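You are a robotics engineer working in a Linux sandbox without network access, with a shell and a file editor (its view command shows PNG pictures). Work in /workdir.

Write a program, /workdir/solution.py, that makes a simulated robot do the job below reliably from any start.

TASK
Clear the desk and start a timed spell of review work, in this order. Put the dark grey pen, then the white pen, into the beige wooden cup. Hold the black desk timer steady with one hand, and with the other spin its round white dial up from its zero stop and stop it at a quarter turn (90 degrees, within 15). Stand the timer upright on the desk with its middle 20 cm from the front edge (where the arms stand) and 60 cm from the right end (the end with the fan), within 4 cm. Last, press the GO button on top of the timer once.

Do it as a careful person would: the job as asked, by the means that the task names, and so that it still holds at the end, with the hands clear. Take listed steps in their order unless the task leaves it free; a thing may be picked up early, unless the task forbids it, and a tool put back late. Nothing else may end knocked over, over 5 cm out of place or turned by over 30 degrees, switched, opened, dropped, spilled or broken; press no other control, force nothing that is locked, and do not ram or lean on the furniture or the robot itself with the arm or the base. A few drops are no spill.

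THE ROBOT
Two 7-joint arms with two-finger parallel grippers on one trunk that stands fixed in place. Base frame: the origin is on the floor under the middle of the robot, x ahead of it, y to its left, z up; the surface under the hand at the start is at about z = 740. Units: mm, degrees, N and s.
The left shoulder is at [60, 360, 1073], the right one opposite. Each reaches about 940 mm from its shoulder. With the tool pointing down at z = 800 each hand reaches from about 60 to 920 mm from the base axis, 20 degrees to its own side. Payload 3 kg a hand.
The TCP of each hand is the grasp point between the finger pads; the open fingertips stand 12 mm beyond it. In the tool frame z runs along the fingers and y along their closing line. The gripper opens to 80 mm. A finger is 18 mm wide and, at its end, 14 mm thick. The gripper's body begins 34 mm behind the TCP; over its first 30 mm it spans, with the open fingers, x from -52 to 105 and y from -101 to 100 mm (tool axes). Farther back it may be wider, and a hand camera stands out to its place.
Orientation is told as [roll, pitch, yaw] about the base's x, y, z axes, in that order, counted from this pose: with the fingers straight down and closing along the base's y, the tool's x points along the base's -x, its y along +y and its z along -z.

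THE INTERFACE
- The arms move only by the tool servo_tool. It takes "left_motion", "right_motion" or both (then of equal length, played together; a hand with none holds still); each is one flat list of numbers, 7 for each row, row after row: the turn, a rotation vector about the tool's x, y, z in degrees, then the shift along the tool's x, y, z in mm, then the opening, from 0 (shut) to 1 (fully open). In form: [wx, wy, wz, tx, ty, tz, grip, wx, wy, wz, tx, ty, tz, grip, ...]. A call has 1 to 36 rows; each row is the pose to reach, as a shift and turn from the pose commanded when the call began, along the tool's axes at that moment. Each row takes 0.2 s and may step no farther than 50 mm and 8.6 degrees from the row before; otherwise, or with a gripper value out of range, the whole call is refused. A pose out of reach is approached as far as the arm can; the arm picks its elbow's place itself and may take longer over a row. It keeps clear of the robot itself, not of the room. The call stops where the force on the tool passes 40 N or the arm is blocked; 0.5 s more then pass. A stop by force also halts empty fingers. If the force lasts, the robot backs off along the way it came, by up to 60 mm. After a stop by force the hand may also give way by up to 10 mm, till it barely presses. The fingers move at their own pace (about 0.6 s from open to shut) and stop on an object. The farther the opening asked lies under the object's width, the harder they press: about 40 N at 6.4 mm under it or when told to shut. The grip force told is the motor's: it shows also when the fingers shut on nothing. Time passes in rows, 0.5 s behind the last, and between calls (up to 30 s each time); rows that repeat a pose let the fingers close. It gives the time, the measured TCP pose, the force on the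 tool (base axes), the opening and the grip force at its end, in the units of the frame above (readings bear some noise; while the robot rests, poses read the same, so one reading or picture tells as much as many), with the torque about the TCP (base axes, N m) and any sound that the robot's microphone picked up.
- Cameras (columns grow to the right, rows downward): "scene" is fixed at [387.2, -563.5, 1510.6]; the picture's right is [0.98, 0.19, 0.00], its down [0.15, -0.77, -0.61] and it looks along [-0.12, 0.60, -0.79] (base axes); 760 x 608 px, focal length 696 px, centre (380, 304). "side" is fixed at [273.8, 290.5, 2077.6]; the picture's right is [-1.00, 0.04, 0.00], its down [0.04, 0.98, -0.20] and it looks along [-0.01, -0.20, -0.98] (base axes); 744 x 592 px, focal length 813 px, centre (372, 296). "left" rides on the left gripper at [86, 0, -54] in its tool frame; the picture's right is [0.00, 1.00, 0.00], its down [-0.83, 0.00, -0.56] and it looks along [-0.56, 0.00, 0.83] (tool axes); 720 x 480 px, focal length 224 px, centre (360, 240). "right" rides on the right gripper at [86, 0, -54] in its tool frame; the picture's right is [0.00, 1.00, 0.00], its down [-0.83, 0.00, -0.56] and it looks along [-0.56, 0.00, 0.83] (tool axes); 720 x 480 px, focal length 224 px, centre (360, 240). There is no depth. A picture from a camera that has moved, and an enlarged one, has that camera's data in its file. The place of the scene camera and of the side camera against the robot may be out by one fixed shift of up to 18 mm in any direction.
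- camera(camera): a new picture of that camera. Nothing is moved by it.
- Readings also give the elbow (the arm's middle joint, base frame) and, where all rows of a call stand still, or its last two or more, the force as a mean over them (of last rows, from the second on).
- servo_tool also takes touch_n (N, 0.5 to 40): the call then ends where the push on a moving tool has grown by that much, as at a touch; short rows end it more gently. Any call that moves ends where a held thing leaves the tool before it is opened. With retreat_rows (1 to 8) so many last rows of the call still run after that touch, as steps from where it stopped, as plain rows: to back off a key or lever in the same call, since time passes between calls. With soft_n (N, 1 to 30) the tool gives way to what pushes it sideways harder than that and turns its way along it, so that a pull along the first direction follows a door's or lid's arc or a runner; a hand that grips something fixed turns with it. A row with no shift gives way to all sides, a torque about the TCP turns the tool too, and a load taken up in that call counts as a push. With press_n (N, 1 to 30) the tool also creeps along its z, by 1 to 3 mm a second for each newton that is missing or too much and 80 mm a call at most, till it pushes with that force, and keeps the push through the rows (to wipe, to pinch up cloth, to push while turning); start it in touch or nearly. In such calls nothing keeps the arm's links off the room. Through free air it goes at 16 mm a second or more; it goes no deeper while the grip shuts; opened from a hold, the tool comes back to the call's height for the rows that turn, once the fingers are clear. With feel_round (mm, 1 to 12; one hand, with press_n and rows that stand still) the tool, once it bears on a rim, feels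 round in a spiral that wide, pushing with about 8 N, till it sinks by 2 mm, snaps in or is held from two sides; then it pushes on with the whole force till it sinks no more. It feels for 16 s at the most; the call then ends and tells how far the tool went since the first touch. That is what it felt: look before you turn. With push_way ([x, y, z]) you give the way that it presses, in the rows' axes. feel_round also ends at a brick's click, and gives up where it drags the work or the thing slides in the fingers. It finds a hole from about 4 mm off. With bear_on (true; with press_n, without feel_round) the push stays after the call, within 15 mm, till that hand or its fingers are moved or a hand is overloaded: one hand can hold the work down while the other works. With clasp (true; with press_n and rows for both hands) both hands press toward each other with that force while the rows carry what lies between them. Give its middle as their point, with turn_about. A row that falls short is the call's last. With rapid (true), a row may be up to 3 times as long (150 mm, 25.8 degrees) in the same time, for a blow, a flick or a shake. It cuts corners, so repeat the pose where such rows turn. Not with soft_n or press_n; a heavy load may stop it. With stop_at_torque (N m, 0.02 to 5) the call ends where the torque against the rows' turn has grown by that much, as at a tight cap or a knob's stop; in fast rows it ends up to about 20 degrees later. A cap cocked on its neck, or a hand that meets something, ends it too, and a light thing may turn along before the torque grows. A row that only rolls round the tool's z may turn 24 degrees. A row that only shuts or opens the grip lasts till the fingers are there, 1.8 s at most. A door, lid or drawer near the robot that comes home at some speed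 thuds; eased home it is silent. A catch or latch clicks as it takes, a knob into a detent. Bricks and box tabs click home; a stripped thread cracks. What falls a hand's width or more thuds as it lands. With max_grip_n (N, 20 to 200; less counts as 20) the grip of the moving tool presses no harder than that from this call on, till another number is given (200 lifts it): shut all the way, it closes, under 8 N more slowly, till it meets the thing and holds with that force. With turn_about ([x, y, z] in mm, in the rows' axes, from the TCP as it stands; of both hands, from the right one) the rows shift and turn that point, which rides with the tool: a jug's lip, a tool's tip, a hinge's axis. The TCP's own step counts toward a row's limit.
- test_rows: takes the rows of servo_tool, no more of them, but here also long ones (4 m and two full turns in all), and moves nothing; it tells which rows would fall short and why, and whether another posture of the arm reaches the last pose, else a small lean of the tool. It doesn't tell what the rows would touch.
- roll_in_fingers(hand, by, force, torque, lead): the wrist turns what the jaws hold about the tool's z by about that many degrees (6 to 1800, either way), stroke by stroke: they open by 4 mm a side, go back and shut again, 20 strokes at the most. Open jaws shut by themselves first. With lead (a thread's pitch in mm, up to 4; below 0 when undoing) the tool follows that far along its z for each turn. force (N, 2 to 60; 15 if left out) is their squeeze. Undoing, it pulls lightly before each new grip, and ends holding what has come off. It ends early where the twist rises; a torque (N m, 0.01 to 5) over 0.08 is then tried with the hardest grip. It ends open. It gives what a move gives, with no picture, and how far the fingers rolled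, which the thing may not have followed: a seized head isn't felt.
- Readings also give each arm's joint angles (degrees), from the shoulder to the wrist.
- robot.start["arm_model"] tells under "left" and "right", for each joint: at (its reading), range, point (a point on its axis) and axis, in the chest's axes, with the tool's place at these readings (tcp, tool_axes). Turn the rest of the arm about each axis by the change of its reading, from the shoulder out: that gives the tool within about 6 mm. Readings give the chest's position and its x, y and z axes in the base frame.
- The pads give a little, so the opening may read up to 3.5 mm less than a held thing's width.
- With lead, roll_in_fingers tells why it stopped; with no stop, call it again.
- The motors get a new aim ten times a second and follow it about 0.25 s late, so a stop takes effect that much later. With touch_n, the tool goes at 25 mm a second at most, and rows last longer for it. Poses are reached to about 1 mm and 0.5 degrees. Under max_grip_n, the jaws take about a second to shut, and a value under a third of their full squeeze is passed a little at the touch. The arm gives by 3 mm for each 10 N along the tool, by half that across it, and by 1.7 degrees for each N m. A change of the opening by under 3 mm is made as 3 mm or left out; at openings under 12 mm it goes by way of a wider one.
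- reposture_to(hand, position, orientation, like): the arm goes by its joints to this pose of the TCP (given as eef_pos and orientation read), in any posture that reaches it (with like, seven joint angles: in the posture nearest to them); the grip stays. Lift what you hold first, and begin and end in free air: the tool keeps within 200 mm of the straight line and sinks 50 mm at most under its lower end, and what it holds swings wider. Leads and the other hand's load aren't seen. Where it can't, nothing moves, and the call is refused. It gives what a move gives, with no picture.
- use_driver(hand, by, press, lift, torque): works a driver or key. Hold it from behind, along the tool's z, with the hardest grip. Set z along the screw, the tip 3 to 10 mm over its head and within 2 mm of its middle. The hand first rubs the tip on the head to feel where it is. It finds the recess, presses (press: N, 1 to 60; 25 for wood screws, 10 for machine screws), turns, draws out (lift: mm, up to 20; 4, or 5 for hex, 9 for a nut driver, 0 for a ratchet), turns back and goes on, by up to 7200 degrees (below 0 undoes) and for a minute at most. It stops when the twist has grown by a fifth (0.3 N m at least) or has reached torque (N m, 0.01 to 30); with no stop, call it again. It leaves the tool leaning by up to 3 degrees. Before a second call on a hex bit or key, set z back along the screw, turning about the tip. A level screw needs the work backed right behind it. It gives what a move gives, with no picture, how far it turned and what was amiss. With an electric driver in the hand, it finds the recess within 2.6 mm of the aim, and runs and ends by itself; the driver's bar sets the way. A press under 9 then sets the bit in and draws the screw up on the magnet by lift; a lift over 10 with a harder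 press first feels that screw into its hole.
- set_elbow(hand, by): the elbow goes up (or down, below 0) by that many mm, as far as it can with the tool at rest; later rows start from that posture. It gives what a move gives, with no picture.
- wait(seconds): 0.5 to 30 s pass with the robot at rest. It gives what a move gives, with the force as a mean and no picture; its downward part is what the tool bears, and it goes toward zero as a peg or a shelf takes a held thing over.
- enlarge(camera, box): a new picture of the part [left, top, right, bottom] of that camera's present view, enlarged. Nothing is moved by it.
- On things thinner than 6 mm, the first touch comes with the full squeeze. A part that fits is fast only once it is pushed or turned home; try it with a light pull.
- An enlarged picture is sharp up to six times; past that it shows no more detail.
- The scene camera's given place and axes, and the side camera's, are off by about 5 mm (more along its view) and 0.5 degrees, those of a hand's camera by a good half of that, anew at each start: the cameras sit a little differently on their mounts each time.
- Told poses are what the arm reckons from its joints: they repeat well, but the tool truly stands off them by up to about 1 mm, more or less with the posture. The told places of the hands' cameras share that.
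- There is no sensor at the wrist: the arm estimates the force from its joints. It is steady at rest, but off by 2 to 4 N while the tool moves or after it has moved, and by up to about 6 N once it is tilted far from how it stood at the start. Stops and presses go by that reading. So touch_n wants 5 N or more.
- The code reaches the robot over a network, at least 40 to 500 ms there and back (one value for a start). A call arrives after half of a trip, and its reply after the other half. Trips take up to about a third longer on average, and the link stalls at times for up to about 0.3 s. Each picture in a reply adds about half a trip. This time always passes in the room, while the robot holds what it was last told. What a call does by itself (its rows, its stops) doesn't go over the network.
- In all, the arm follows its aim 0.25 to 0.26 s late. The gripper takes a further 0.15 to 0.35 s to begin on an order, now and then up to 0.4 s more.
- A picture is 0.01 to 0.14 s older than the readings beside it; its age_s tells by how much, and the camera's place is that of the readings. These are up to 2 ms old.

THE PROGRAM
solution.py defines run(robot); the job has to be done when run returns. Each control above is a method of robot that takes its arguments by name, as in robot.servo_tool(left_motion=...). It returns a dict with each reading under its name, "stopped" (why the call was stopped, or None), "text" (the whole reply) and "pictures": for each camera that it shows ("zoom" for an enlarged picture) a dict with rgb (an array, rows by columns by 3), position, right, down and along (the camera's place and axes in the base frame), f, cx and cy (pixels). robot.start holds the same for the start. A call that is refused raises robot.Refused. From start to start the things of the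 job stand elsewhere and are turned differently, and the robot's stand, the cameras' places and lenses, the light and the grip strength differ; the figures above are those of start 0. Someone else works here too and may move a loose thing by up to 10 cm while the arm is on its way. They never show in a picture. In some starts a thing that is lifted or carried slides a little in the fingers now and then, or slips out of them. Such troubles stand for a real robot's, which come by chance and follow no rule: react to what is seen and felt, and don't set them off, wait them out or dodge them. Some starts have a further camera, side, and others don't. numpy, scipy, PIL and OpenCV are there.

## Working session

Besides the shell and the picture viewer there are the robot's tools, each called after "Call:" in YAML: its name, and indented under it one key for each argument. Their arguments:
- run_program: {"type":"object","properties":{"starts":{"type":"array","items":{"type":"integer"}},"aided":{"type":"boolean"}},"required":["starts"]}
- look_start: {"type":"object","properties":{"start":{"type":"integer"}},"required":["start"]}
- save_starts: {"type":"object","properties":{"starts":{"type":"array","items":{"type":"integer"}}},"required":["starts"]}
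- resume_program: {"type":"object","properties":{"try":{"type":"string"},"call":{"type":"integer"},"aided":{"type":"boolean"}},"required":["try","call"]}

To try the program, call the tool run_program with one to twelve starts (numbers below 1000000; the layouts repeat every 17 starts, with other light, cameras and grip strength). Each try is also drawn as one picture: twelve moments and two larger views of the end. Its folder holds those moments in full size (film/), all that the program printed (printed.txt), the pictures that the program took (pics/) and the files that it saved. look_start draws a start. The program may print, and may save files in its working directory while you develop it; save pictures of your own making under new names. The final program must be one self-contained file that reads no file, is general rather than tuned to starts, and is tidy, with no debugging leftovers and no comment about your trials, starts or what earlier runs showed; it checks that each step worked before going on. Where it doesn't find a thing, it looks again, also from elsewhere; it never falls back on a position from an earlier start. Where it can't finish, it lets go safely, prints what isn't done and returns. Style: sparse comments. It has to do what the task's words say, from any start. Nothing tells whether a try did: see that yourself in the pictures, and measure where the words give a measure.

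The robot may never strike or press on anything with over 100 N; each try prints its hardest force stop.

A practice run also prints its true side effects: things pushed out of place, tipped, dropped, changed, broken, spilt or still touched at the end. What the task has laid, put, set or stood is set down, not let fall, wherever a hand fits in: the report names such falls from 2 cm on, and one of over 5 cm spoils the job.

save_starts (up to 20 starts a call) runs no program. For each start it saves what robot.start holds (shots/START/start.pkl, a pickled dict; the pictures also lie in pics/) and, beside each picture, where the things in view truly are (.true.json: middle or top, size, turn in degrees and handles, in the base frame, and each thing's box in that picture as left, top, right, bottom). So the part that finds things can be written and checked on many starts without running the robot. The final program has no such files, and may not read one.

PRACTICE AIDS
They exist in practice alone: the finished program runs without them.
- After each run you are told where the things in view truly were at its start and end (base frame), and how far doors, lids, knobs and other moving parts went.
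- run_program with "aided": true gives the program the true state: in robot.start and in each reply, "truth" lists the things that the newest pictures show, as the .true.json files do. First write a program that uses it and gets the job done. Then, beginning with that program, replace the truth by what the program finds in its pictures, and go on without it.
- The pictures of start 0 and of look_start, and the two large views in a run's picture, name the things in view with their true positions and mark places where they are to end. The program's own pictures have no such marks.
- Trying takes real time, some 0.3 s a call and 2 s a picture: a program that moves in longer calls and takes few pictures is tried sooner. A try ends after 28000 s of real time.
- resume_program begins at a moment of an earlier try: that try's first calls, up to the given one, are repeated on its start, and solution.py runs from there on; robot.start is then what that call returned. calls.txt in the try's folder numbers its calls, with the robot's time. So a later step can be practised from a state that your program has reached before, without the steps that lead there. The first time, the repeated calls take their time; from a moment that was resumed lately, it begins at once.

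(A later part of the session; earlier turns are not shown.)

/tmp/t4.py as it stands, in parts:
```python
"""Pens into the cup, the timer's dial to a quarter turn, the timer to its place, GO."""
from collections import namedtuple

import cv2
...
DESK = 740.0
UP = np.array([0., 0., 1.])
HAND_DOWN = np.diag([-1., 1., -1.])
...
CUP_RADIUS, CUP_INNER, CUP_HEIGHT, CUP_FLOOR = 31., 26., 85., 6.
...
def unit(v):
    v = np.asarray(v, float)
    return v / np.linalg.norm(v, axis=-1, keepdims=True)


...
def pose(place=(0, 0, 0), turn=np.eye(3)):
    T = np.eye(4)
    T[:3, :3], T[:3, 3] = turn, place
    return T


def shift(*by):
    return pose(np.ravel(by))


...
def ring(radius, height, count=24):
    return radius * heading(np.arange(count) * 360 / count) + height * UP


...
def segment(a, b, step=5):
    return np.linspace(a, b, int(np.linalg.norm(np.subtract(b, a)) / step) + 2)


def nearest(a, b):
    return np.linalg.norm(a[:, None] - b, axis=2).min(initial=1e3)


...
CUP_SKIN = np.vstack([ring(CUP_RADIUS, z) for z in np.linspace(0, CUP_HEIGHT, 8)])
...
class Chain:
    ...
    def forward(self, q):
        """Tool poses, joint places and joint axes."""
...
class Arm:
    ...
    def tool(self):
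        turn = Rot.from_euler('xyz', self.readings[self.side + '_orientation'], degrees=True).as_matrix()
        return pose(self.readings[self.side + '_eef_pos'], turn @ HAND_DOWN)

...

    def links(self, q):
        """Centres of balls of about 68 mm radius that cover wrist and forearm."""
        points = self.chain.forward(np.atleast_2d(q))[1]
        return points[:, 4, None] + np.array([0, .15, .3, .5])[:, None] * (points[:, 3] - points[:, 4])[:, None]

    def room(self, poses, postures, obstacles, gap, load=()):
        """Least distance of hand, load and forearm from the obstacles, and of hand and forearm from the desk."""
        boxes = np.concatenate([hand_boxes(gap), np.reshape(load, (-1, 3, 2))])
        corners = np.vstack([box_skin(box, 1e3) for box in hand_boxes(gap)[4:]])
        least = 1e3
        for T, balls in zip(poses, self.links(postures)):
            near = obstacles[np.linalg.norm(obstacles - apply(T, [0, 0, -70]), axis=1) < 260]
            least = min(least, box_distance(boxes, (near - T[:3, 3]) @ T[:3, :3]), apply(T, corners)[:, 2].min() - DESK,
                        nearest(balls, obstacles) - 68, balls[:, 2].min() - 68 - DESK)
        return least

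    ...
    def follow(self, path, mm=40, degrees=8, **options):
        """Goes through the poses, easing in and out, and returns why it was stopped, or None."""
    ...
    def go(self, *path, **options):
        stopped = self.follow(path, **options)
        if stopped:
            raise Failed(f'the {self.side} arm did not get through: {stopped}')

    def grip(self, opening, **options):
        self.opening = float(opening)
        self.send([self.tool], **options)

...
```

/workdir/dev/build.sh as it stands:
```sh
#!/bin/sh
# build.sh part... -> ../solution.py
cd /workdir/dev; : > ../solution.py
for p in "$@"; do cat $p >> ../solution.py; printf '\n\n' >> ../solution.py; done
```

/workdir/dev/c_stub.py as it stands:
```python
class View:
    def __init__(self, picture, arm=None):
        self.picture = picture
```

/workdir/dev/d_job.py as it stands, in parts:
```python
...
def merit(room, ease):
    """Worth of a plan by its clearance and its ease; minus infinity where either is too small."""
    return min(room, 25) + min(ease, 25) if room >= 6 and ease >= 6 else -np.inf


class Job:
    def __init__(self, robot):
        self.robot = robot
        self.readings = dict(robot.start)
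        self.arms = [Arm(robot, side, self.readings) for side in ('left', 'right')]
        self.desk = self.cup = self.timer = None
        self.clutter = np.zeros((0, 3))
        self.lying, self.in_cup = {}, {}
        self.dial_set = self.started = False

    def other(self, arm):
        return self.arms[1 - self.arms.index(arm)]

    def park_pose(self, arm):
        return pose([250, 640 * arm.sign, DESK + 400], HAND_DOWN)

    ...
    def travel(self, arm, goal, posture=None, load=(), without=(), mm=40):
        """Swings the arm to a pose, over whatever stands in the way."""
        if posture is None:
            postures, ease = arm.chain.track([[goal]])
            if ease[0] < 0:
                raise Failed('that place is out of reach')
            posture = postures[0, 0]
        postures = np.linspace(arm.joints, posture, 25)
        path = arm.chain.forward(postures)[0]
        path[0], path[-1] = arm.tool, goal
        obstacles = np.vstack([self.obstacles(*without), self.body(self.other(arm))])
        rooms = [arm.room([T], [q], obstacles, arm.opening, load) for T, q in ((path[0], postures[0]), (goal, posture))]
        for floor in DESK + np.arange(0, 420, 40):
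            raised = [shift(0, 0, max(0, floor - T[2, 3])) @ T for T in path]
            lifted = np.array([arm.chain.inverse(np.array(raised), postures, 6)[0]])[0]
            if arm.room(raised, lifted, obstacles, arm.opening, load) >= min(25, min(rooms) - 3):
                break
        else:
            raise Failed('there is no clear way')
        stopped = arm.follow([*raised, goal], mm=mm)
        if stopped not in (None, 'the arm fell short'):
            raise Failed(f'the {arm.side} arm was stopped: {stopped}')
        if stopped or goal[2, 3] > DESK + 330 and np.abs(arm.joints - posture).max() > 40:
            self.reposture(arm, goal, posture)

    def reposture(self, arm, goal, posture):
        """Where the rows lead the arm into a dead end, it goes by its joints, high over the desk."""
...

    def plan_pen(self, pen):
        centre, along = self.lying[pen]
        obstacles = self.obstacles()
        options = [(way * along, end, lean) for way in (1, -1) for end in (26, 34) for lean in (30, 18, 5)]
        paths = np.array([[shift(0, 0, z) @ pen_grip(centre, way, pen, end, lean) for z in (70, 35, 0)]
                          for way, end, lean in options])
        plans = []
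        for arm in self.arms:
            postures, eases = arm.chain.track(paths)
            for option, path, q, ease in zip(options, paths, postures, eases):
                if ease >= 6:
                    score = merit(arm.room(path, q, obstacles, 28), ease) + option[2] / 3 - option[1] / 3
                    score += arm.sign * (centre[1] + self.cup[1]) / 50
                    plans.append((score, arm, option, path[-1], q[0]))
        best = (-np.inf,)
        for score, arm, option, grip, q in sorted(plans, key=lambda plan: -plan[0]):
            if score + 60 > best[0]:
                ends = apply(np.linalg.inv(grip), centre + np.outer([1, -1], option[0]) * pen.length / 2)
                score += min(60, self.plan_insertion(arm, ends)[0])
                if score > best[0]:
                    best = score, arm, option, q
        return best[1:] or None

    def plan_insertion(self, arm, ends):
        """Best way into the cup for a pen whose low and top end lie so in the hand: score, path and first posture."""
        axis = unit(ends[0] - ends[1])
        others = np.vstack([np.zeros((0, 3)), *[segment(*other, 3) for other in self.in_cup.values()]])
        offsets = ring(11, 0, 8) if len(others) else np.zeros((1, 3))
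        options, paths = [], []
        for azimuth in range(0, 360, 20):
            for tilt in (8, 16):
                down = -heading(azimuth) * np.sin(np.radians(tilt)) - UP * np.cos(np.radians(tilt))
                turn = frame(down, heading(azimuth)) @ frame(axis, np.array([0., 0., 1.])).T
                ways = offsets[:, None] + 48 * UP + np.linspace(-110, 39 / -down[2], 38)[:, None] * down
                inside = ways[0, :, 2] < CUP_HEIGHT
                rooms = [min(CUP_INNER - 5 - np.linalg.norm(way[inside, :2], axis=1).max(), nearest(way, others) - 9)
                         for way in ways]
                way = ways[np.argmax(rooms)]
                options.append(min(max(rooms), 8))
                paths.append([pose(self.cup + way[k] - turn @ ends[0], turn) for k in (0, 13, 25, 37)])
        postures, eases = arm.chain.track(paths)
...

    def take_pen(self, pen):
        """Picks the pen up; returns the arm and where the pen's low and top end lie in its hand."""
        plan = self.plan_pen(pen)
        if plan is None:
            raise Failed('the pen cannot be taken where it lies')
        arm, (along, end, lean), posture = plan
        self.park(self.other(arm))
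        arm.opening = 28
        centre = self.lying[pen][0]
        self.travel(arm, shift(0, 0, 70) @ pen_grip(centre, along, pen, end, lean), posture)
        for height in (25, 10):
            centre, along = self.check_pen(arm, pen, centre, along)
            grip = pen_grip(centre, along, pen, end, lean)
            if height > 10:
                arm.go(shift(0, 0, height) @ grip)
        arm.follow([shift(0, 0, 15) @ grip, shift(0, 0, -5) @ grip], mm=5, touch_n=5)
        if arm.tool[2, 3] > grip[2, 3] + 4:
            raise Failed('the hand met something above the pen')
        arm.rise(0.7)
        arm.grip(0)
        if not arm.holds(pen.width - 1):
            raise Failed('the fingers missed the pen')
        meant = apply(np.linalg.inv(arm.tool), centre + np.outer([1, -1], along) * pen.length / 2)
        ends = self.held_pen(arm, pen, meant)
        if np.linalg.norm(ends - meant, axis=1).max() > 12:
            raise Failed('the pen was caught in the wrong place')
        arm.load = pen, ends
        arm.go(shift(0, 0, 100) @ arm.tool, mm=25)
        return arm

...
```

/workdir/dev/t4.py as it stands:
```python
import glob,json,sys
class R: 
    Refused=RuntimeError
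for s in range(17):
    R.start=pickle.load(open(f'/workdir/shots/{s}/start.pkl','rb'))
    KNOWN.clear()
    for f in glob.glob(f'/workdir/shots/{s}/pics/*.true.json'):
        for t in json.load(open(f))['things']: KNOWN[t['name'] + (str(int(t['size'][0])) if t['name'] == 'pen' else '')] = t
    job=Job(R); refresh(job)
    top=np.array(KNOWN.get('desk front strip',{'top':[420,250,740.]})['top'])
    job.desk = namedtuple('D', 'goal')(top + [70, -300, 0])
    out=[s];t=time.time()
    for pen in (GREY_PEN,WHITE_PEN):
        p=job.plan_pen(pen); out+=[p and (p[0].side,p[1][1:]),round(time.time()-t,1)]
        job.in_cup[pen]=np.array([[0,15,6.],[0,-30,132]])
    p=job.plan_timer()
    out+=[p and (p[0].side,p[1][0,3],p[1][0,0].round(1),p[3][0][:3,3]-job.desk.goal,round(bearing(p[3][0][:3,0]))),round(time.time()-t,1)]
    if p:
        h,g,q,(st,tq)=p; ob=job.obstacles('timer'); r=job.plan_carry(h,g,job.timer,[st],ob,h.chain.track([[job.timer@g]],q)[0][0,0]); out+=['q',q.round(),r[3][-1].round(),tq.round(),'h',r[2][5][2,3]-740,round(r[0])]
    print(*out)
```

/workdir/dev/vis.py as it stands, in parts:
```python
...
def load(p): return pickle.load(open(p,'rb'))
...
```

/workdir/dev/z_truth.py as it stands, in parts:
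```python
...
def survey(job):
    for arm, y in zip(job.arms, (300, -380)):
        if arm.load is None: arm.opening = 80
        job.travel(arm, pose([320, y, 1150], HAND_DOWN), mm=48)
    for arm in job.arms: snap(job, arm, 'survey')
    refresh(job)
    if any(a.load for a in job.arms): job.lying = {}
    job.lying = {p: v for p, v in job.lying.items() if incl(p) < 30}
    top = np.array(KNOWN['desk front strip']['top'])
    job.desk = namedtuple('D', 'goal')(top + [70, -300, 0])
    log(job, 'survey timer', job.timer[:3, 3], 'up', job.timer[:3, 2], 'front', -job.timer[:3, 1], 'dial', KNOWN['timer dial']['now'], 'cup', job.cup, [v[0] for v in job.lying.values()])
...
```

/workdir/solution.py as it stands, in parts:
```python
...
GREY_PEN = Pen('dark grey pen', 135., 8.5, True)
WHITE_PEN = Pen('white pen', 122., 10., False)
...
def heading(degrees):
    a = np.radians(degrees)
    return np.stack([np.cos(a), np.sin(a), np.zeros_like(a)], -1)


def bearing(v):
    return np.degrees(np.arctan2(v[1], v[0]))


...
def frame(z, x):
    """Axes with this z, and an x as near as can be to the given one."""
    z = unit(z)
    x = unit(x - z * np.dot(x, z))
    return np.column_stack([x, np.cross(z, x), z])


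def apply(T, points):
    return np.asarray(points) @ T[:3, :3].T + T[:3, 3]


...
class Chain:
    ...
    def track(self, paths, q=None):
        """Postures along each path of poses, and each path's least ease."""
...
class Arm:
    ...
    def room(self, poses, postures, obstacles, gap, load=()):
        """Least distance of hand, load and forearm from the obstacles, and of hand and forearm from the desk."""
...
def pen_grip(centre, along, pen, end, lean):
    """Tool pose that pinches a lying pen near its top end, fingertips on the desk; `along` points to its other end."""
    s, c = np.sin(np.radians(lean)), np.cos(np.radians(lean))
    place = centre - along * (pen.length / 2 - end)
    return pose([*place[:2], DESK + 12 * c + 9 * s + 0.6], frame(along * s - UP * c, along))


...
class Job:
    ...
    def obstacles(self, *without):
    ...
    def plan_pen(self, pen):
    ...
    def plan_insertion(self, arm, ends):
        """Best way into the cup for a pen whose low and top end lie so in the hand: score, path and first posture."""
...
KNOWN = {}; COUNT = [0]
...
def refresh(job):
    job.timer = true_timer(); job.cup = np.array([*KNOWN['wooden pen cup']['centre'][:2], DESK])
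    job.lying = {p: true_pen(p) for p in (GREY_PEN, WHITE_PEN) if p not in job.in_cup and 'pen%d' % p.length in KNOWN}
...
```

```bash
cd /workdir/dev; python3 - <<'E'
s=open('d_job.py').read()
s=s.replace("return pose([250, 640 * arm.sign, DESK + 400], HAND_DOWN)","return pose([340, 720 * arm.sign, DESK + 400], HAND_DOWN)")
s=s.replace("""        if stopped or goal[2, 3] > DESK + 330 and np.abs(arm.joints - posture).max() > 40:
            self.reposture(arm, goal, posture)
""","""        if stopped:
            self.reposture(arm, goal, posture)
        elif goal[2, 3] > DESK + 330 and np.linalg.norm(arm.elbow(arm.joints) - arm.elbow(posture)) > 200:
            with suppress(self.robot.Refused):
                self.reposture(arm, goal, posture)
""")
s=s.replace("""        arm.follow([shift(0, 0, 15) @ grip, shift(0, 0, -5) @ grip], mm=5, touch_n=5)
""","""        arm.follow([shift(0, 0, 15) @ grip, shift(0, 0, 5) @ grip], mm=5, touch_n=5)
        if arm.tool[2, 3] < grip[2, 3] + 7:
            arm.follow([shift(0, 0, -2.5) @ grip], mm=1.5, touch_n=5)
""")
s=s.replace("""                    score += arm.sign * (centre[1] + self.cup[1]) / 50
""","""                    score += arm.sign * (centre[1] + self.cup[1]) / 50 - 12 * self.tried[pen, arm.side, option[0][0] > 0]
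""")
s=s.replace("""        arm, (along, end, lean), posture = plan
""","""        arm, (along, end, lean), posture = plan
        self.tried[pen, arm.side, along[0] > 0] += 1
""")
s=s.replace("        self.dial_set = self.started = False\n","        self.dial_set = self.started = False\n        self.tried = Counter()\n")
open('d_job.py','w').write(s)
h=open('a_head.py').read()
h=h.replace("from collections import namedtuple\n","from collections import Counter, namedtuple\nfrom contextlib import suppress\n")
open('a_head.py','w').write(h)
b=open('b_arm.py').read()
b=b.replace("    def links(self, q):","    def elbow(self, q):\n        return self.chain.forward(q[None])[1][0, 3]\n\n    def links(self, q):")
b=b.replace("""        least = 1e3
        for T, balls""","""        columns = segment(*(self.chain.points[0] * [1, -1, 0] + np.outer([DESK, DESK + 650], UP)), 50)
        least = 1e3
        for T, balls""")
b=b.replace("nearest(balls, obstacles) - 68, balls[:, 2].min() - 68 - DESK)","nearest(balls, obstacles) - 68, balls[:, 2].min() - 68 - DESK, nearest(balls, columns) - 290)")
open('b_arm.py','w').write(b)
z=open('z_truth.py').read()
z=z.replace("""    for arm, y in zip(job.arms, (300, -380)):
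        if arm.load is None: arm.opening = 80
        job.travel(arm, pose([320, y, 1150], HAND_DOWN), mm=48)""","""    for arm in sorted(job.arms, key=lambda arm: arm.sign * arm.tool[1, 3]):
        if arm.load is None: arm.opening = 80
        job.travel(arm, pose([370, -40 + 310 * arm.sign, 1130], HAND_DOWN), mm=48)""")
open('z_truth.py','w').write(z)
E
sh build.sh a_head.py b_arm.py c_stub.py d_job.py z_truth.py; cat ../solution.py t4.py > /tmp/t4.py; cd /tmp; python3 t4.py | sed 's/  */ /g; s/\. / /g; s/np.float64//g' | cut -c1-110
```

```text
0 ('left', (26, 30)) 0.1 ('right', (26, 18)) 1.0 ('left', (35.0), (-0.9), array([-100., 0., 26.]), 40) 2.0 q [
1 ('left', (26, 30)) 0.1 ('right', (26, 30)) 0.9 ('left', (35.0), (-0.9), array([-100., 0., 26.]), 40) 2.0 q [
2 ('right', (26, 30)) 0.1 ('right', (26, 30)) 0.5 ('left', (35.0), (-0.9), array([-100., 0., 26.]), 40) 1.2 q 
3 ('left', (26, 30)) 0.1 ('right', (26, 30)) 1.0 ('left', (35.0), (-0.9), array([ 0., 100., 26.]), 40) 1.9 q [
4 ('left', (26, 30)) 0.1 ('right', (26, 30)) 1.2 ('left', (35.0), (-0.9), array([ 0., 100., 26.]), 40) 2.2 q [
5 ('left', (26, 30)) 0.1 ('left', (26, 30)) 0.7 ('left', (35.0), (-0.9), array([ 0., 100., 26.]), 40) 1.9 q [ 
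6 ('left', (26, 30)) 0.1 None 0.4 ('left', (35.0), (-0.9), array([ 0., 100., 26.]), 40) 1.4 q [ 39 21 -0 122 3
7 ('left', (26, 30)) 0.1 ('right', (26, 30)) 1.0 ('left', (35.0), (-0.9), array([ 0., 100., 26.]), 40) 2.2 q [
8 ('left', (26, 30)) 0.1 ('right', (26, 30)) 0.7 ('left', (35.0), (-0.9), array([ 0., 100., 26.]), 40) 1.4 q [
9 ('right', (26, 30)) 0.1 ('right', (26, 5)) 0.4 ('left', (35.0), (-0.9), array([ 0., -100., 26.]), 20) 1.3 q 
10 ('left', (26, 30)) 0.1 ('right', (26, 30)) 0.6 ('left', (35.0), (-0.9), array([ 0., 100., 26.]), 0) 2.1 q [
11 ('left', (26, 30)) 0.1 ('right', (26, 30)) 1.4 ('left', (35.0), (-0.9), array([ 0., 100., 26.]), 40) 2.4 q 
12 ('left', (26, 30)) 0.1 ('right', (26, 30)) 1.5 ('left', (35.0), (-0.9), array([-100., 0., 26.]), 20) 2.4 q 
13 ('left', (26, 30)) 0.1 ('left', (26, 30)) 1.7 ('left', (35.0), (-0.9), array([ 0., 100., 26.]), 40) 3.0 q [
14 ('left', (26, 30)) 0.1 ('right', (26, 30)) 1.6 ('left', (35.0), (-0.9), array([ 0., -100., 26.]), 20) 2.3 q
15 ('right', (26, 30)) 0.1 ('left', (26, 30)) 0.7 ('left', (35.0), (-0.9), array([-100., 0., 26.]), 40) 2.0 q 
16 ('left', (26, 30)) 0.1 ('right', (26, 30)) 1.3 ('left', (35.0), (-0.9), array([ 0., -100., 26.]), 20) 2.3 q
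```

```bash
cd /workdir/dev; cat > t5.py <<'E'
import glob,json,sys
class R: 
    Refused=RuntimeError
def setup(s):
    R.start=pickle.load(open(f'/workdir/shots/{s}/start.pkl','rb'))
    KNOWN.clear()
    for f in glob.glob(f'/workdir/shots/{s}/pics/*.true.json'):
        for t in json.load(open(f))['things']: KNOWN[t['name'] + (str(int(t['size'][0])) if t['name'] == 'pen' else '')] = t
    job=Job(R); refresh(job)
    top=np.array(KNOWN.get('desk front strip',{'top':[420,250,740.]})['top'])
    job.desk = namedtuple('D', 'goal')(top + [70, -300, 0])
    return job
def explain(job,pen):
    centre, along = job.lying[pen]
    for arm in job.arms:
        for way in (1,-1):
            for lean in (30,5):
                G=pen_grip(centre,way*along,pen,26,lean); path=[shift(0,0,70)@G,G]
                q,e=arm.chain.track([path]); ends = apply(np.linalg.inv(G), centre + np.outer([1, -1], way*along) * pen.length / 2)
                print('   ',arm.side,way,lean,q[0,-1].round(),e.round(),round(arm.room(path,q[0],job.obstacles(),28)),round(job.plan_insertion(arm,ends)[0],1))
if sys.argv[1]=='x':
    job=setup(6); job.in_cup[GREY_PEN]=np.array([[0,15,6.],[0,-30,132]]); explain(job,WHITE_PEN)
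else:
    rng=np.random.default_rng(int(sys.argv[1])); bad=0;n=0
    while n<int(sys.argv[2]):
        s=rng.integers(17); job=setup(s); front=job.desk.goal[0]-200
        c=np.array([front+rng.uniform(15,300),rng.uniform(-450,520),744]) if n%2 else job.cup+[*rng.normal(0,70,2),4]
        a=heading(rng.uniform(0,360))
        if nearest(segment(c-a*67,c+a*67),job.obstacles())<10 or c[0]<front+15 or np.abs(apply(np.linalg.inv(job.timer),c)[:2]/[62,22]).max()<1: continue
        n+=1; job.lying[GREY_PEN]=c,a
        if job.plan_pen(GREY_PEN) is None:
            bad+=1; seg=segment(c-a*67,c+a*67)
            print(s,c.round(),round(bearing(a)),'cup',job.cup[:2],round(nearest(seg,job.obstacles('timer'))),'timer',round(nearest(seg,job.obstacles('cup'))))
    print(bad,'of',n)
E
cat ../solution.py t5.py > /tmp/t5.py; cd /tmp; python3 t5.py x | sed 's/  */ /g; s/\. / /g'; time python3 t5.py 0 120 | sed 's/  */ /g; s/\. / /g'
```

```text
 left 1 30 [ 81 53 -15 102 -20 -1 -137.] [31.] 3 -inf
 left 1 5 [ 70 53 -0 87 -2 35 -161.] [41.] -29 -inf
 left -1 30 [64 83 6 25 0 98 15.] [-1.] 9 -inf
 left -1 5 [67 84 0 27 1 74 15.] [1.] -12 -inf
 right 1 30 [ 15 14 1 165 -109 30 -3.] [-1.] 28 -inf
 right 1 5 [ 6 19 -9 159 -115 1 -15.] [-1.] 45 -inf
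 right -1 30 [ -8 18 2 155 37 35 10.] [16.] 28 -inf
 right -1 5 [ -9 17 13 166 34 1 22.] [3.] 45 -inf
10 [407 -52 744.] -12 cup [ 348 -134.] 61 timer 50
10 [ 323 -267 744.] 4 cup [ 348 -134.] 100 timer 263
7 [ 518 -165 744.] -148 cup [ 538 -280.] 77 timer 14
15 [ 487 -211 744.] 142 cup [ 520 -307.] 28 timer 97
13 [484 -45 744.] -4 cup [ 400 -156.] 87 timer 37
2 [ 335 -323 744.] -99 cup [ 379 -327.] 14 timer 287
5 [ 327 -354 744.] 142 cup [ 446 -281.] 100 timer 420
0 [ 364 -142 744.] 174 cup [ 432 -277.] 97 timer 82
8 [ 359 -343 744.] 170 cup [ 429 -288.] 35 timer 153
5 [ 352 -311 744.] -31 cup [ 446 -281.] 43 timer 379
8 [ 492 -224 744.] -70 cup [ 429 -288.] 50 timer 60
13 [496 8 744.] -64 cup [ 400 -156.] 132 timer 29
12 of 120
real	0m13.123s
user	0m12.955s
sys	0m0.205s
```

```bash
cd /workdir/dev; cat > t6.py <<'E'
exec(open('/workdir/dev/t5.py').read().split("if sys.argv")[0])
for s in (6,5,10,8):
  job=setup(s); print(s,job.cup)
  for arm in job.arms:
    for lean,tilt in((30,8),(30,16),(40,16)):
        axis=np.array([np.cos(np.radians(lean)),0,np.sin(np.radians(lean))]); ends=np.array([axis*96,-axis*26])+[-5.6,0,9.7]
        paths=[]
        for azimuth in range(0,360,20):
            down = -heading(azimuth) * np.sin(np.radians(tilt)) - UP * np.cos(np.radians(tilt))
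            turn = frame(down, heading(azimuth)) @ frame(axis, np.array([0., 0., 1.])).T
            way=48*UP+np.linspace(-110,39/-down[2],4)[:,None]*down
            paths.append([pose(job.cup+w-turn@ends[0],turn) for w in way])
        q,e=arm.chain.track(paths)
        print(arm.side[0],lean,tilt,' '.join('%3d/%3d'%(ee,arm.room(p,qq,job.obstacles(),20)) for p,qq,ee in zip(paths,q,e)))
E
cat ../solution.py t6.py > /tmp/t6.py; cd /tmp; python3 t6.py
```

```text
6 [ 458. -176.  740.]
l 30 8  -1/  9  -1/  9  -1/ -3  -1/-14  -1/  9  -1/  9  -1/  9  -1/  9  -1/  9  13/  9  33/  7  43/  0  46/  0  38/  3  24/  9  -1/  9  -1/  9  -1/  9
l 30 16   0/  7   0/  7   0/  7  -1/  7  -1/  7  -1/  7  -1/  7  -1/  7   2/  7  25/  7  36/  7  43/  0  44/  0  33/  3  20/  7   8/  7   9/  7  -1/  7
l 40 16  16/  9  10/  9   4/  9  -1/  9  -1/  9  10/  9  16/  9  18/  9  24/  9  31/  9  38/  9  43/  1  42/  0  32/  5  19/  9  23/  9  21/  9  23/  9
r 30 8  -1/  9  -1/  9  -1/  9  18/  9  21/  9  28/  9  37/  9  46/  9  47/  9  40/  9  31/  7  20/  0   9/  0  -1/  3  -1/  9  -1/  9  -1/  9  -1/  9
r 30 16  -1/  7  -1/  7  -1/  7  23/  7  23/  7  27/  7  33/  7  40/  7  45/  7  40/  7  31/  7  19/  0   7/  0  -1/  3  -1/  7  -1/  7  -1/  7  -1/  7
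r 40 16  -1/  9  -1/  9  10/  9  20/  9  23/  9  26/  9  31/  9  36/  9  40/  9  41/  9  31/  9  18/  1   5/  0  -1/  5  -1/  9  -1/  9  -1/  9  -1/  9
5 [ 446. -281.  740.]
l 30 8   2/  0   3/-41   1/-59  -1/-54  -1/-23  -1/  9  -1/  9  -1/  9  -1/  9  -1/  9   4/  9  33/  9  41/  9  33/  9  18/  9   5/  9  -1/  9  -1/  9
l 30 16  12/  7   8/-16   2/-33  -1/-30  -1/ -3  -1/  7  -1/  7  -1/  7  -1/  7  -1/  7  16/  7  33/  7  39/  7  31/  7  14/  7  18/  7  16/  7  15/  7
l 40 16  23/  9  14/  8   6/ -9  -1/ -4  -1/  9  -1/  9  -1/  9  -1/  9  -1/  9  -1/  9  22/  9  32/  9  37/  9  34/  9  29/  9  32/  9  29/  9  33/  9
r 30 8  -1/  9  -1/  9  11/  9  11/  9  17/  9  26/  9  35/  9  43/  9  41/  9  33/  9  24/  9  13/  9   3/  9  -1/  9  -1/  9  -1/  9  -1/  9  -1/  9
r 30 16  -1/  7  -1/  7  16/  7  14/  7  17/  7  23/  7  29/  7  35/  7  40/  7  33/  7  23/  7  12/  7   1/  7  -1/  7  -1/  7  -1/  7  -1/  7  -1/  7
r 40 16  -1/  9  -1/  9  13/  9  14/  9  17/  9  21/  9  26/  9  30/  9  34/  9  34/  9  23/  9  10/  9  -1/  9  -1/  9  -1/  9  -1/  9  -1/  9  -1/  9
10 [ 348. -134.  740.]
l 30 8  -1/  9  -1/ -7  -1/-54  -1/-80   4/-22  16/  9  25/  9  28/  9  35/  9  42/  9  49/  9  51/  9  45/  9  34/  9  21/  9  -1/  9  -1/  9  -1/  9
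l 30 16  -1/  7  -1/  7  -1/-23  -1/-51   3/  0  16/  7  29/  7  36/  7  40/  7  45/  7  49/  7  49/  7  40/  7  30/  7  17/  7  -1/  7  -1/  7  -1/  7
l 40 16   0/  9  -1/  9  -1/  9  -1/-17   1/  9  15/  9  28/  9  41/  9  44/  9  47/  9  49/  9  46/  9  36/  9  25/  9  13/  9  12/  9   2/  9   2/  9
r 30 8  -1/  9  -1/  9  -1/  9  -1/  9   5/  9  10/  9  18/  9  27/  9  35/  9  42/  9  35/  9  28/  9  17/  9   7/  9  -1/  9  -1/  9  -1/  9  -1/  9
r 30 16  -1/  7  -1/  7  -1/  7  -1/  7   9/  7  11/  7  16/  7  22/  7  29/  7  33/  7  35/  7  27/  7  16/  7   5/  7  -1/  7  -1/  7  -1/  7  -1/  7
r 40 16  -1/  9  -1/  9  -1/  9   7/  9   9/  9  11/  9  15/  9  19/  9  24/  9  28/  9  30/  9  27/  9  15/  9   4/  9  -1/  9  -1/  9  -1/  9  -1/  9
8 [ 429. -288.  740.]
l 30 8   2/-17   3/-60   0/-75  -1/-71  -1/-36  -1/  8  -1/  9  -1/  9  -1/  9  -1/  9  12/  9  34/  9  41/  9  32/  9  17/  0   5/  0  -1/  9  -1/  9
l 30 16  11/  3   7/-34   2/-50  -1/-46  -1/-17  -1/  7  -1/  7  -1/  7  -1/  7  -1/  7  19/  7  34/  7  39/  7  30/  7  14/  2  17/  0  15/  7  14/  7
l 40 16  22/  9  14/ -9   5/-25  -1/-20  -1/  3  -1/  9  -1/  9  -1/  9  -1/  9  -1/  9  24/  9  33/  9  38/  9  33/  9  28/  7  32/  1  28/  9  34/  9
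r 30 8  -1/  9  -1/  9   8/  9   8/  9  15/  9  23/  9  32/  9  40/  9  40/  9  33/  9  24/  9  13/  9   3/  9  -1/  9  -1/  0  -1/  0  -1/  9  -1/  9
r 30 16  -1/  7  -1/  7  13/  7  11/  7  14/  7  20/  7  26/  7  32/  7  37/  7  33/  7  23/  7  12/  7   1/  7  -1/  7  -1/  2  -1/  0  -1/  7  -1/  7
r 40 16  -1/  9  -1/  9  10/  9  11/  9  14/  9  18/  9  23/  9  27/  9  31/  9  33/  9  23/  9  11/  9  -1/  9  -1/  9  -1/  7  -1/  1  -1/  9  -1/  9
```

```bash
cd /workdir/dev; python3 - <<'E'
s=open('d_job.py').read()
a=s.index("    def plan_pen(self, pen):"); b=s.index("    def take_pen(")
s=s[:a]+'''    def plan_pen(self, pen):
        """Best way to take the pen so that it can go into the cup: the arm, the grip's figures and a posture."""
        centre, along = self.lying[pen]
        obstacles = self.obstacles()
        options = [(way * along, end, lean) for way in (1, -1) for end in (24, 32) for lean in (40, 30, 18, 5)]
        paths = np.array([[shift(0, 0, z) @ pen_grip(centre, way, pen, end, lean) for z in (70, 35, 0)]
                          for way, end, lean in options])
        plans = []
        for arm in self.arms:
            for (way, end, lean), path, q, ease in zip(options, paths, *arm.chain.track(paths)):
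                if ease >= 6:
                    score = merit(arm.room(path, q, obstacles, 28), ease) - abs(lean - 30) / 3 - end / 3
                    score += arm.sign * (centre[1] + self.cup[1]) / 50 - 12 * self.tried[pen, arm.side, way[0] > 0]
                    plans.append((score, arm, (way, end, lean), path[-1], q[0]))
        best = (-np.inf,)
        for score, arm, option, grip, q in sorted(plans, key=lambda plan: -plan[0]):
            if score + 55 > best[0]:
                ends = apply(np.linalg.inv(grip), centre + np.outer([1, -1], option[0]) * pen.length / 2)
                score += min(55, self.plan_insertion(arm, ends)[0])
                if score > best[0]:
                    best = score, arm, option, q
        return best[1:] or None

    def plan_insertion(self, arm, ends):
        """Best way into the cup for a pen whose low and top end lie so in the hand: score, path and first posture."""
        axis = unit(ends[0] - ends[1])
        lowest = np.clip(CUP_HEIGHT + 27 - ends[0] @ axis, CUP_FLOOR + 4, CUP_FLOOR + 16)
        others = np.vstack([np.zeros((0, 3)), *[segment(*other, 3) for other in self.in_cup.values()]])
        offsets = np.vstack([np.zeros(3), ring(11, 0, 8)])
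        slacks, paths = [], []
        for azimuth in range(0, 360, 20):
            for tilt in (8, 16):
                down = -heading(azimuth) * np.sin(np.radians(tilt)) - UP * np.cos(np.radians(tilt))
                turn = frame(down, heading(azimuth)) @ frame(axis, UP).T
                heights = np.linspace(155, lowest, 37)
                ways = offsets[:, None] + 50 * UP + np.outer(heights - 50, down / down[2])
                rooms = [min(CUP_INNER - 5 - np.linalg.norm(way[heights < CUP_HEIGHT, :2], axis=1).max(),
                             nearest(way, others) - 9) for way in ways]
                slacks.append(min(max(rooms), 8))
                paths.append([pose(self.cup + tip - turn @ ends[0], turn) for tip in ways[np.argmax(rooms), [0, 13, 24, 36]]])
        obstacles = np.vstack([self.obstacles('cup'), self.cup + others])
        best = -np.inf, None, None
        for slack, path, q, ease in zip(slacks, paths, *arm.chain.track(paths)):
            if merit(25, ease) + 2 * slack > best[0]:
                room = min(arm.room(path, q, obstacles, 26), arm.room(path[-1:], q[-1:], self.cup + CUP_SKIN, 26) * 2)
                if merit(room, ease) + 2 * slack > best[0]:
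                    best = merit(room, ease) + 2 * slack, path, q[0]
        return best

'''+s[b:]
open('d_job.py','w').write(s)
E
sh build.sh a_head.py b_arm.py c_stub.py d_job.py z_truth.py; cat ../solution.py t4.py > /tmp/t4.py; cat ../solution.py t5.py > /tmp/t5.py; cd /tmp; python3 t4.py | sed 's/  */ /g; s/\. / /g; s/np.float64//g' | cut -c1-52 | paste - -;  python3 t5.py 0 200 | sed 's/  */ /g; s/\. / /g'
```

```text
0 ('left', (24, 30)) 0.1 ('left', (24, 18)) 0.9 ('le	1 ('left', (24, 30)) 0.1 ('left', (24, 18)) 1.0 ('le
2 ('right', (24, 30)) 0.1 ('right', (24, 30)) 0.6 ('	3 ('left', (24, 30)) 0.1 ('left', (24, 30)) 1.0 ('le
4 ('left', (24, 30)) 0.1 ('right', (24, 30)) 1.4 ('l	5 ('left', (24, 30)) 0.1 ('left', (24, 30)) 0.6 ('le
6 ('left', (24, 30)) 0.1 None 0.6 ('left', (35.0), (	7 ('left', (24, 30)) 0.1 ('right', (24, 30)) 1.3 ('l
8 ('left', (24, 30)) 0.1 ('right', (24, 30)) 0.9 ('l	9 ('right', (24, 30)) 0.1 ('right', (32, 5)) 0.4 ('l
10 ('left', (24, 30)) 0.1 ('right', (24, 30)) 0.6 ('	11 ('left', (24, 30)) 0.1 ('left', (24, 30)) 1.5 ('l
12 ('left', (24, 30)) 0.1 ('left', (24, 30)) 1.4 ('l	13 ('left', (24, 30)) 0.1 ('left', (24, 30)) 1.4 ('l
14 ('left', (24, 30)) 0.1 ('right', (24, 30)) 1.3 ('	15 ('right', (24, 30)) 0.1 ('left', (24, 30)) 0.9 ('
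16 ('left', (24, 30)) 0.1 ('right', (24, 30)) 1.3 ('	
10 [407 -52 744.] -12 cup [ 348 -134.] 61 timer 50
10 [ 323 -267 744.] 4 cup [ 348 -134.] 100 timer 263
7 [ 518 -165 744.] -148 cup [ 538 -280.] 77 timer 14
15 [ 487 -211 744.] 142 cup [ 520 -307.] 28 timer 97
13 [484 -45 744.] -4 cup [ 400 -156.] 87 timer 37
2 [ 335 -323 744.] -99 cup [ 379 -327.] 14 timer 287
5 [ 327 -354 744.] 142 cup [ 446 -281.] 100 timer 420
0 [ 364 -142 744.] 174 cup [ 432 -277.] 97 timer 82
8 [ 359 -343 744.] 170 cup [ 429 -288.] 35 timer 153
5 [ 352 -311 744.] -31 cup [ 446 -281.] 43 timer 379
8 [ 492 -224 744.] -70 cup [ 429 -288.] 50 timer 60
13 [496 8 744.] -64 cup [ 400 -156.] 132 timer 29
7 [520 -28 744.] -6 cup [ 538 -280.] 218 timer 13
1 [ 392 -333 744.] 171 cup [ 502 -301.] 30 timer 356
8 [ 356 -353 744.] 145 cup [ 429 -288.] 64 timer 136
16 [546 -90 744.] 17 cup [381 -61.] 81 timer 32
14 [ 256 -225 744.] -114 cup [ 281 -118.] 15 timer 368
1 [ 380 -332 744.] 54 cup [ 502 -301.] 55 timer 315
18 of 200
```

```bash
cd /workdir/dev; cat > t7.py <<'E'
exec(open('/workdir/dev/t5.py').read().split("if sys.argv")[0])
def anygrip(job,pen,without=()):
    centre, along = job.lying[pen]; obstacles = job.obstacles(*without)
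    options = [(way * along, end, lean) for way in (1, -1) for end in (14,24, 45,65) for lean in (40, 22, 5,-15,-30)]
    paths = np.array([[shift(0, 0, z) @ pen_grip(centre, way, pen, end, lean)@shift(0,0,-(18*np.sin(np.radians(-lean)) if lean<0 else 0)) for z in (70, 35, 0)] for way, end, lean in options])
    best=(-99,)
    for arm in job.arms:
        for o,path,q,e in zip(options,paths,*arm.chain.track(paths)):
            if e>=5:
                r=arm.room(path,q,obstacles,24)
                if r>best[0]: best=round(r),arm.side,o[1:]
    return best
rng=np.random.default_rng(0); bad=0;n=0
while n<300:
    s=rng.integers(17); job=setup(s); front=job.desk.goal[0]-200
    c=np.array([front+rng.uniform(15,300),rng.uniform(-450,520),744]) if n%2 else job.cup+[*rng.normal(0,70,2),4]
    a=heading(rng.uniform(0,360))
    if nearest(segment(c-a*67,c+a*67),job.obstacles())<6 or c[0]<front+15 or np.abs(apply(np.linalg.inv(job.timer),c)[:2]/[62,22]).max()<1: continue
    n+=1; job.lying[GREY_PEN]=c,a
    if job.plan_pen(GREY_PEN) is None:
        bad+=1; seg=segment(c-a*67,c+a*67)
        print(s,c[:2].round(),round(bearing(a)),'cup',round(nearest(seg,job.obstacles('timer'))),'timer',round(nearest(seg,job.obstacles('cup'))),anygrip(job,GREY_PEN),anygrip(job,GREY_PEN,['timer'])[0])
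print(bad,'of',n)
E
cat ../solution.py t7.py > /tmp/t7.py; cd /tmp; python3 t7.py | sed 's/  */ /g; s/\. / /g'
```

```text
11 [ 346 -306.] -171 cup 9 timer 357 (5, 'right', (14, 40)) 5
14 [267 348.] 150 cup 403 timer 75 (6, 'right', (14, 22)) 36
14 [ 273 -174.] 28 cup 16 timer 329 (4, 'left', (45, 5)) 4
10 [ 347 -238.] 21 cup 66 timer 210 (10, 'left', (14, -15)) 10
8 [ 476 -150.] 97 cup 60 timer 62 (5, 'right', (14, 5)) 45
16 [ 422 -107.] -152 cup 30 timer 35 (11, 'left', (14, 40)) 17
13 [484 -45.] -4 cup 87 timer 37 (18, 'left', (65, 5)) 45
2 [ 335 -323.] -99 cup 14 timer 287 (15, 'right', (14, 40)) 15
5 [ 327 -354.] 142 cup 100 timer 420 (2, 'right', (14, 40)) 2
10 [453 -36.] 15 cup 60 timer 7 (4, 'right', (65, 22)) 45
0 [ 364 -142.] 174 cup 97 timer 82 (11, 'left', (45, -15)) 45
16 [ 405 -114.] 156 cup 9 timer 98 (1, 'right', (65, 22)) 16
6 [478 -86.] 97 cup 8 timer 8 (0, 'left', (14, 40)) 31
8 [ 359 -343.] 170 cup 35 timer 153 (7, 'left', (45, -15)) 7
5 [ 352 -311.] -31 cup 43 timer 379 (7, 'right', (45, -15)) 7
8 [ 492 -224.] -70 cup 50 timer 60 (12, 'left', (45, 5)) 36
13 [496 8.] -64 cup 132 timer 29 (2, 'left', (14, 40)) 45
7 [520 -28.] -6 cup 218 timer 13 (0, 'left', (14, 40)) 45
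1 [ 392 -333.] 171 cup 30 timer 356 (22, 'left', (65, 5)) 22
8 [ 356 -353.] 145 cup 64 timer 136 (8, 'right', (14, 40)) 8
16 [546 -90.] 17 cup 81 timer 32 (4, 'right', (14, 22)) 45
14 [ 256 -225.] -114 cup 15 timer 368 (16, 'left', (65, 5)) 16
1 [ 380 -332.] 54 cup 55 timer 315 (36, 'right', (65, 22)) 36
2 [304 30.] 129 cup 276 timer 53 (0, 'right', (14, 40)) 45
6 [ 530 -191.] 59 cup 39 timer 30 (7, 'right', (14, 40)) 27
10 [424 -43.] -169 cup 49 timer 14 (9, 'right', (65, -15)) 42
0 [ 351 -376.] -125 cup 31 timer 273 (32, 'right', (45, -15)) 32
3 [521 -97.] -151 cup 88 timer 98 (12, 'right', (14, 40)) 45
4 [ 375 -410.] -135 cup 19 timer 296 (32, 'right', (65, -15)) 32
16 [440 -53.] 133 cup 18 timer 45 (0, 'left', (14, 40)) 16
30 of 300
```

```bash
cd /workdir/dev; python3 - <<'E'
s=open('d_job.py').read()
s=s.replace("""        best = -np.inf, None, None
        for slack, path, q, ease in zip(slacks, paths, *arm.chain.track(paths)):
            if merit(25, ease) + 2 * slack > best[0]:
                room = min(arm.room(path, q, obstacles, 26), arm.room(path[-1:], q[-1:], self.cup + CUP_SKIN, 26) * 2)
                if merit(room, ease) + 2 * slack > best[0]:
                    best = merit(room, ease) + 2 * slack, path, q[0]
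        return best
""","""        bonuses = 2 * np.array(slacks)
        if not self.in_cup:
            # The pen will lean away from the hand, so either hand should be able to come the same way next.
            bonuses += np.minimum(self.other(arm).chain.track(np.array(paths)[:, -1:])[1] - 25, 0) / 2
        best = -np.inf, None, None
        for bonus, path, q, ease in zip(bonuses, paths, *arm.chain.track(paths)):
            if merit(25, ease) + bonus > best[0]:
                room = min(arm.room(path, q, obstacles, 26), 2 * arm.room(path[-1:], q[-1:], self.cup + CUP_SKIN, 26))
                if merit(room, ease) + bonus > best[0]:
                    best = merit(room, ease) + bonus, path, q[0]
        return best
""")
open('d_job.py','w').write(s)
E
sh build.sh a_head.py b_arm.py c_stub.py d_job.py z_truth.py
```

```text
(no output)
```

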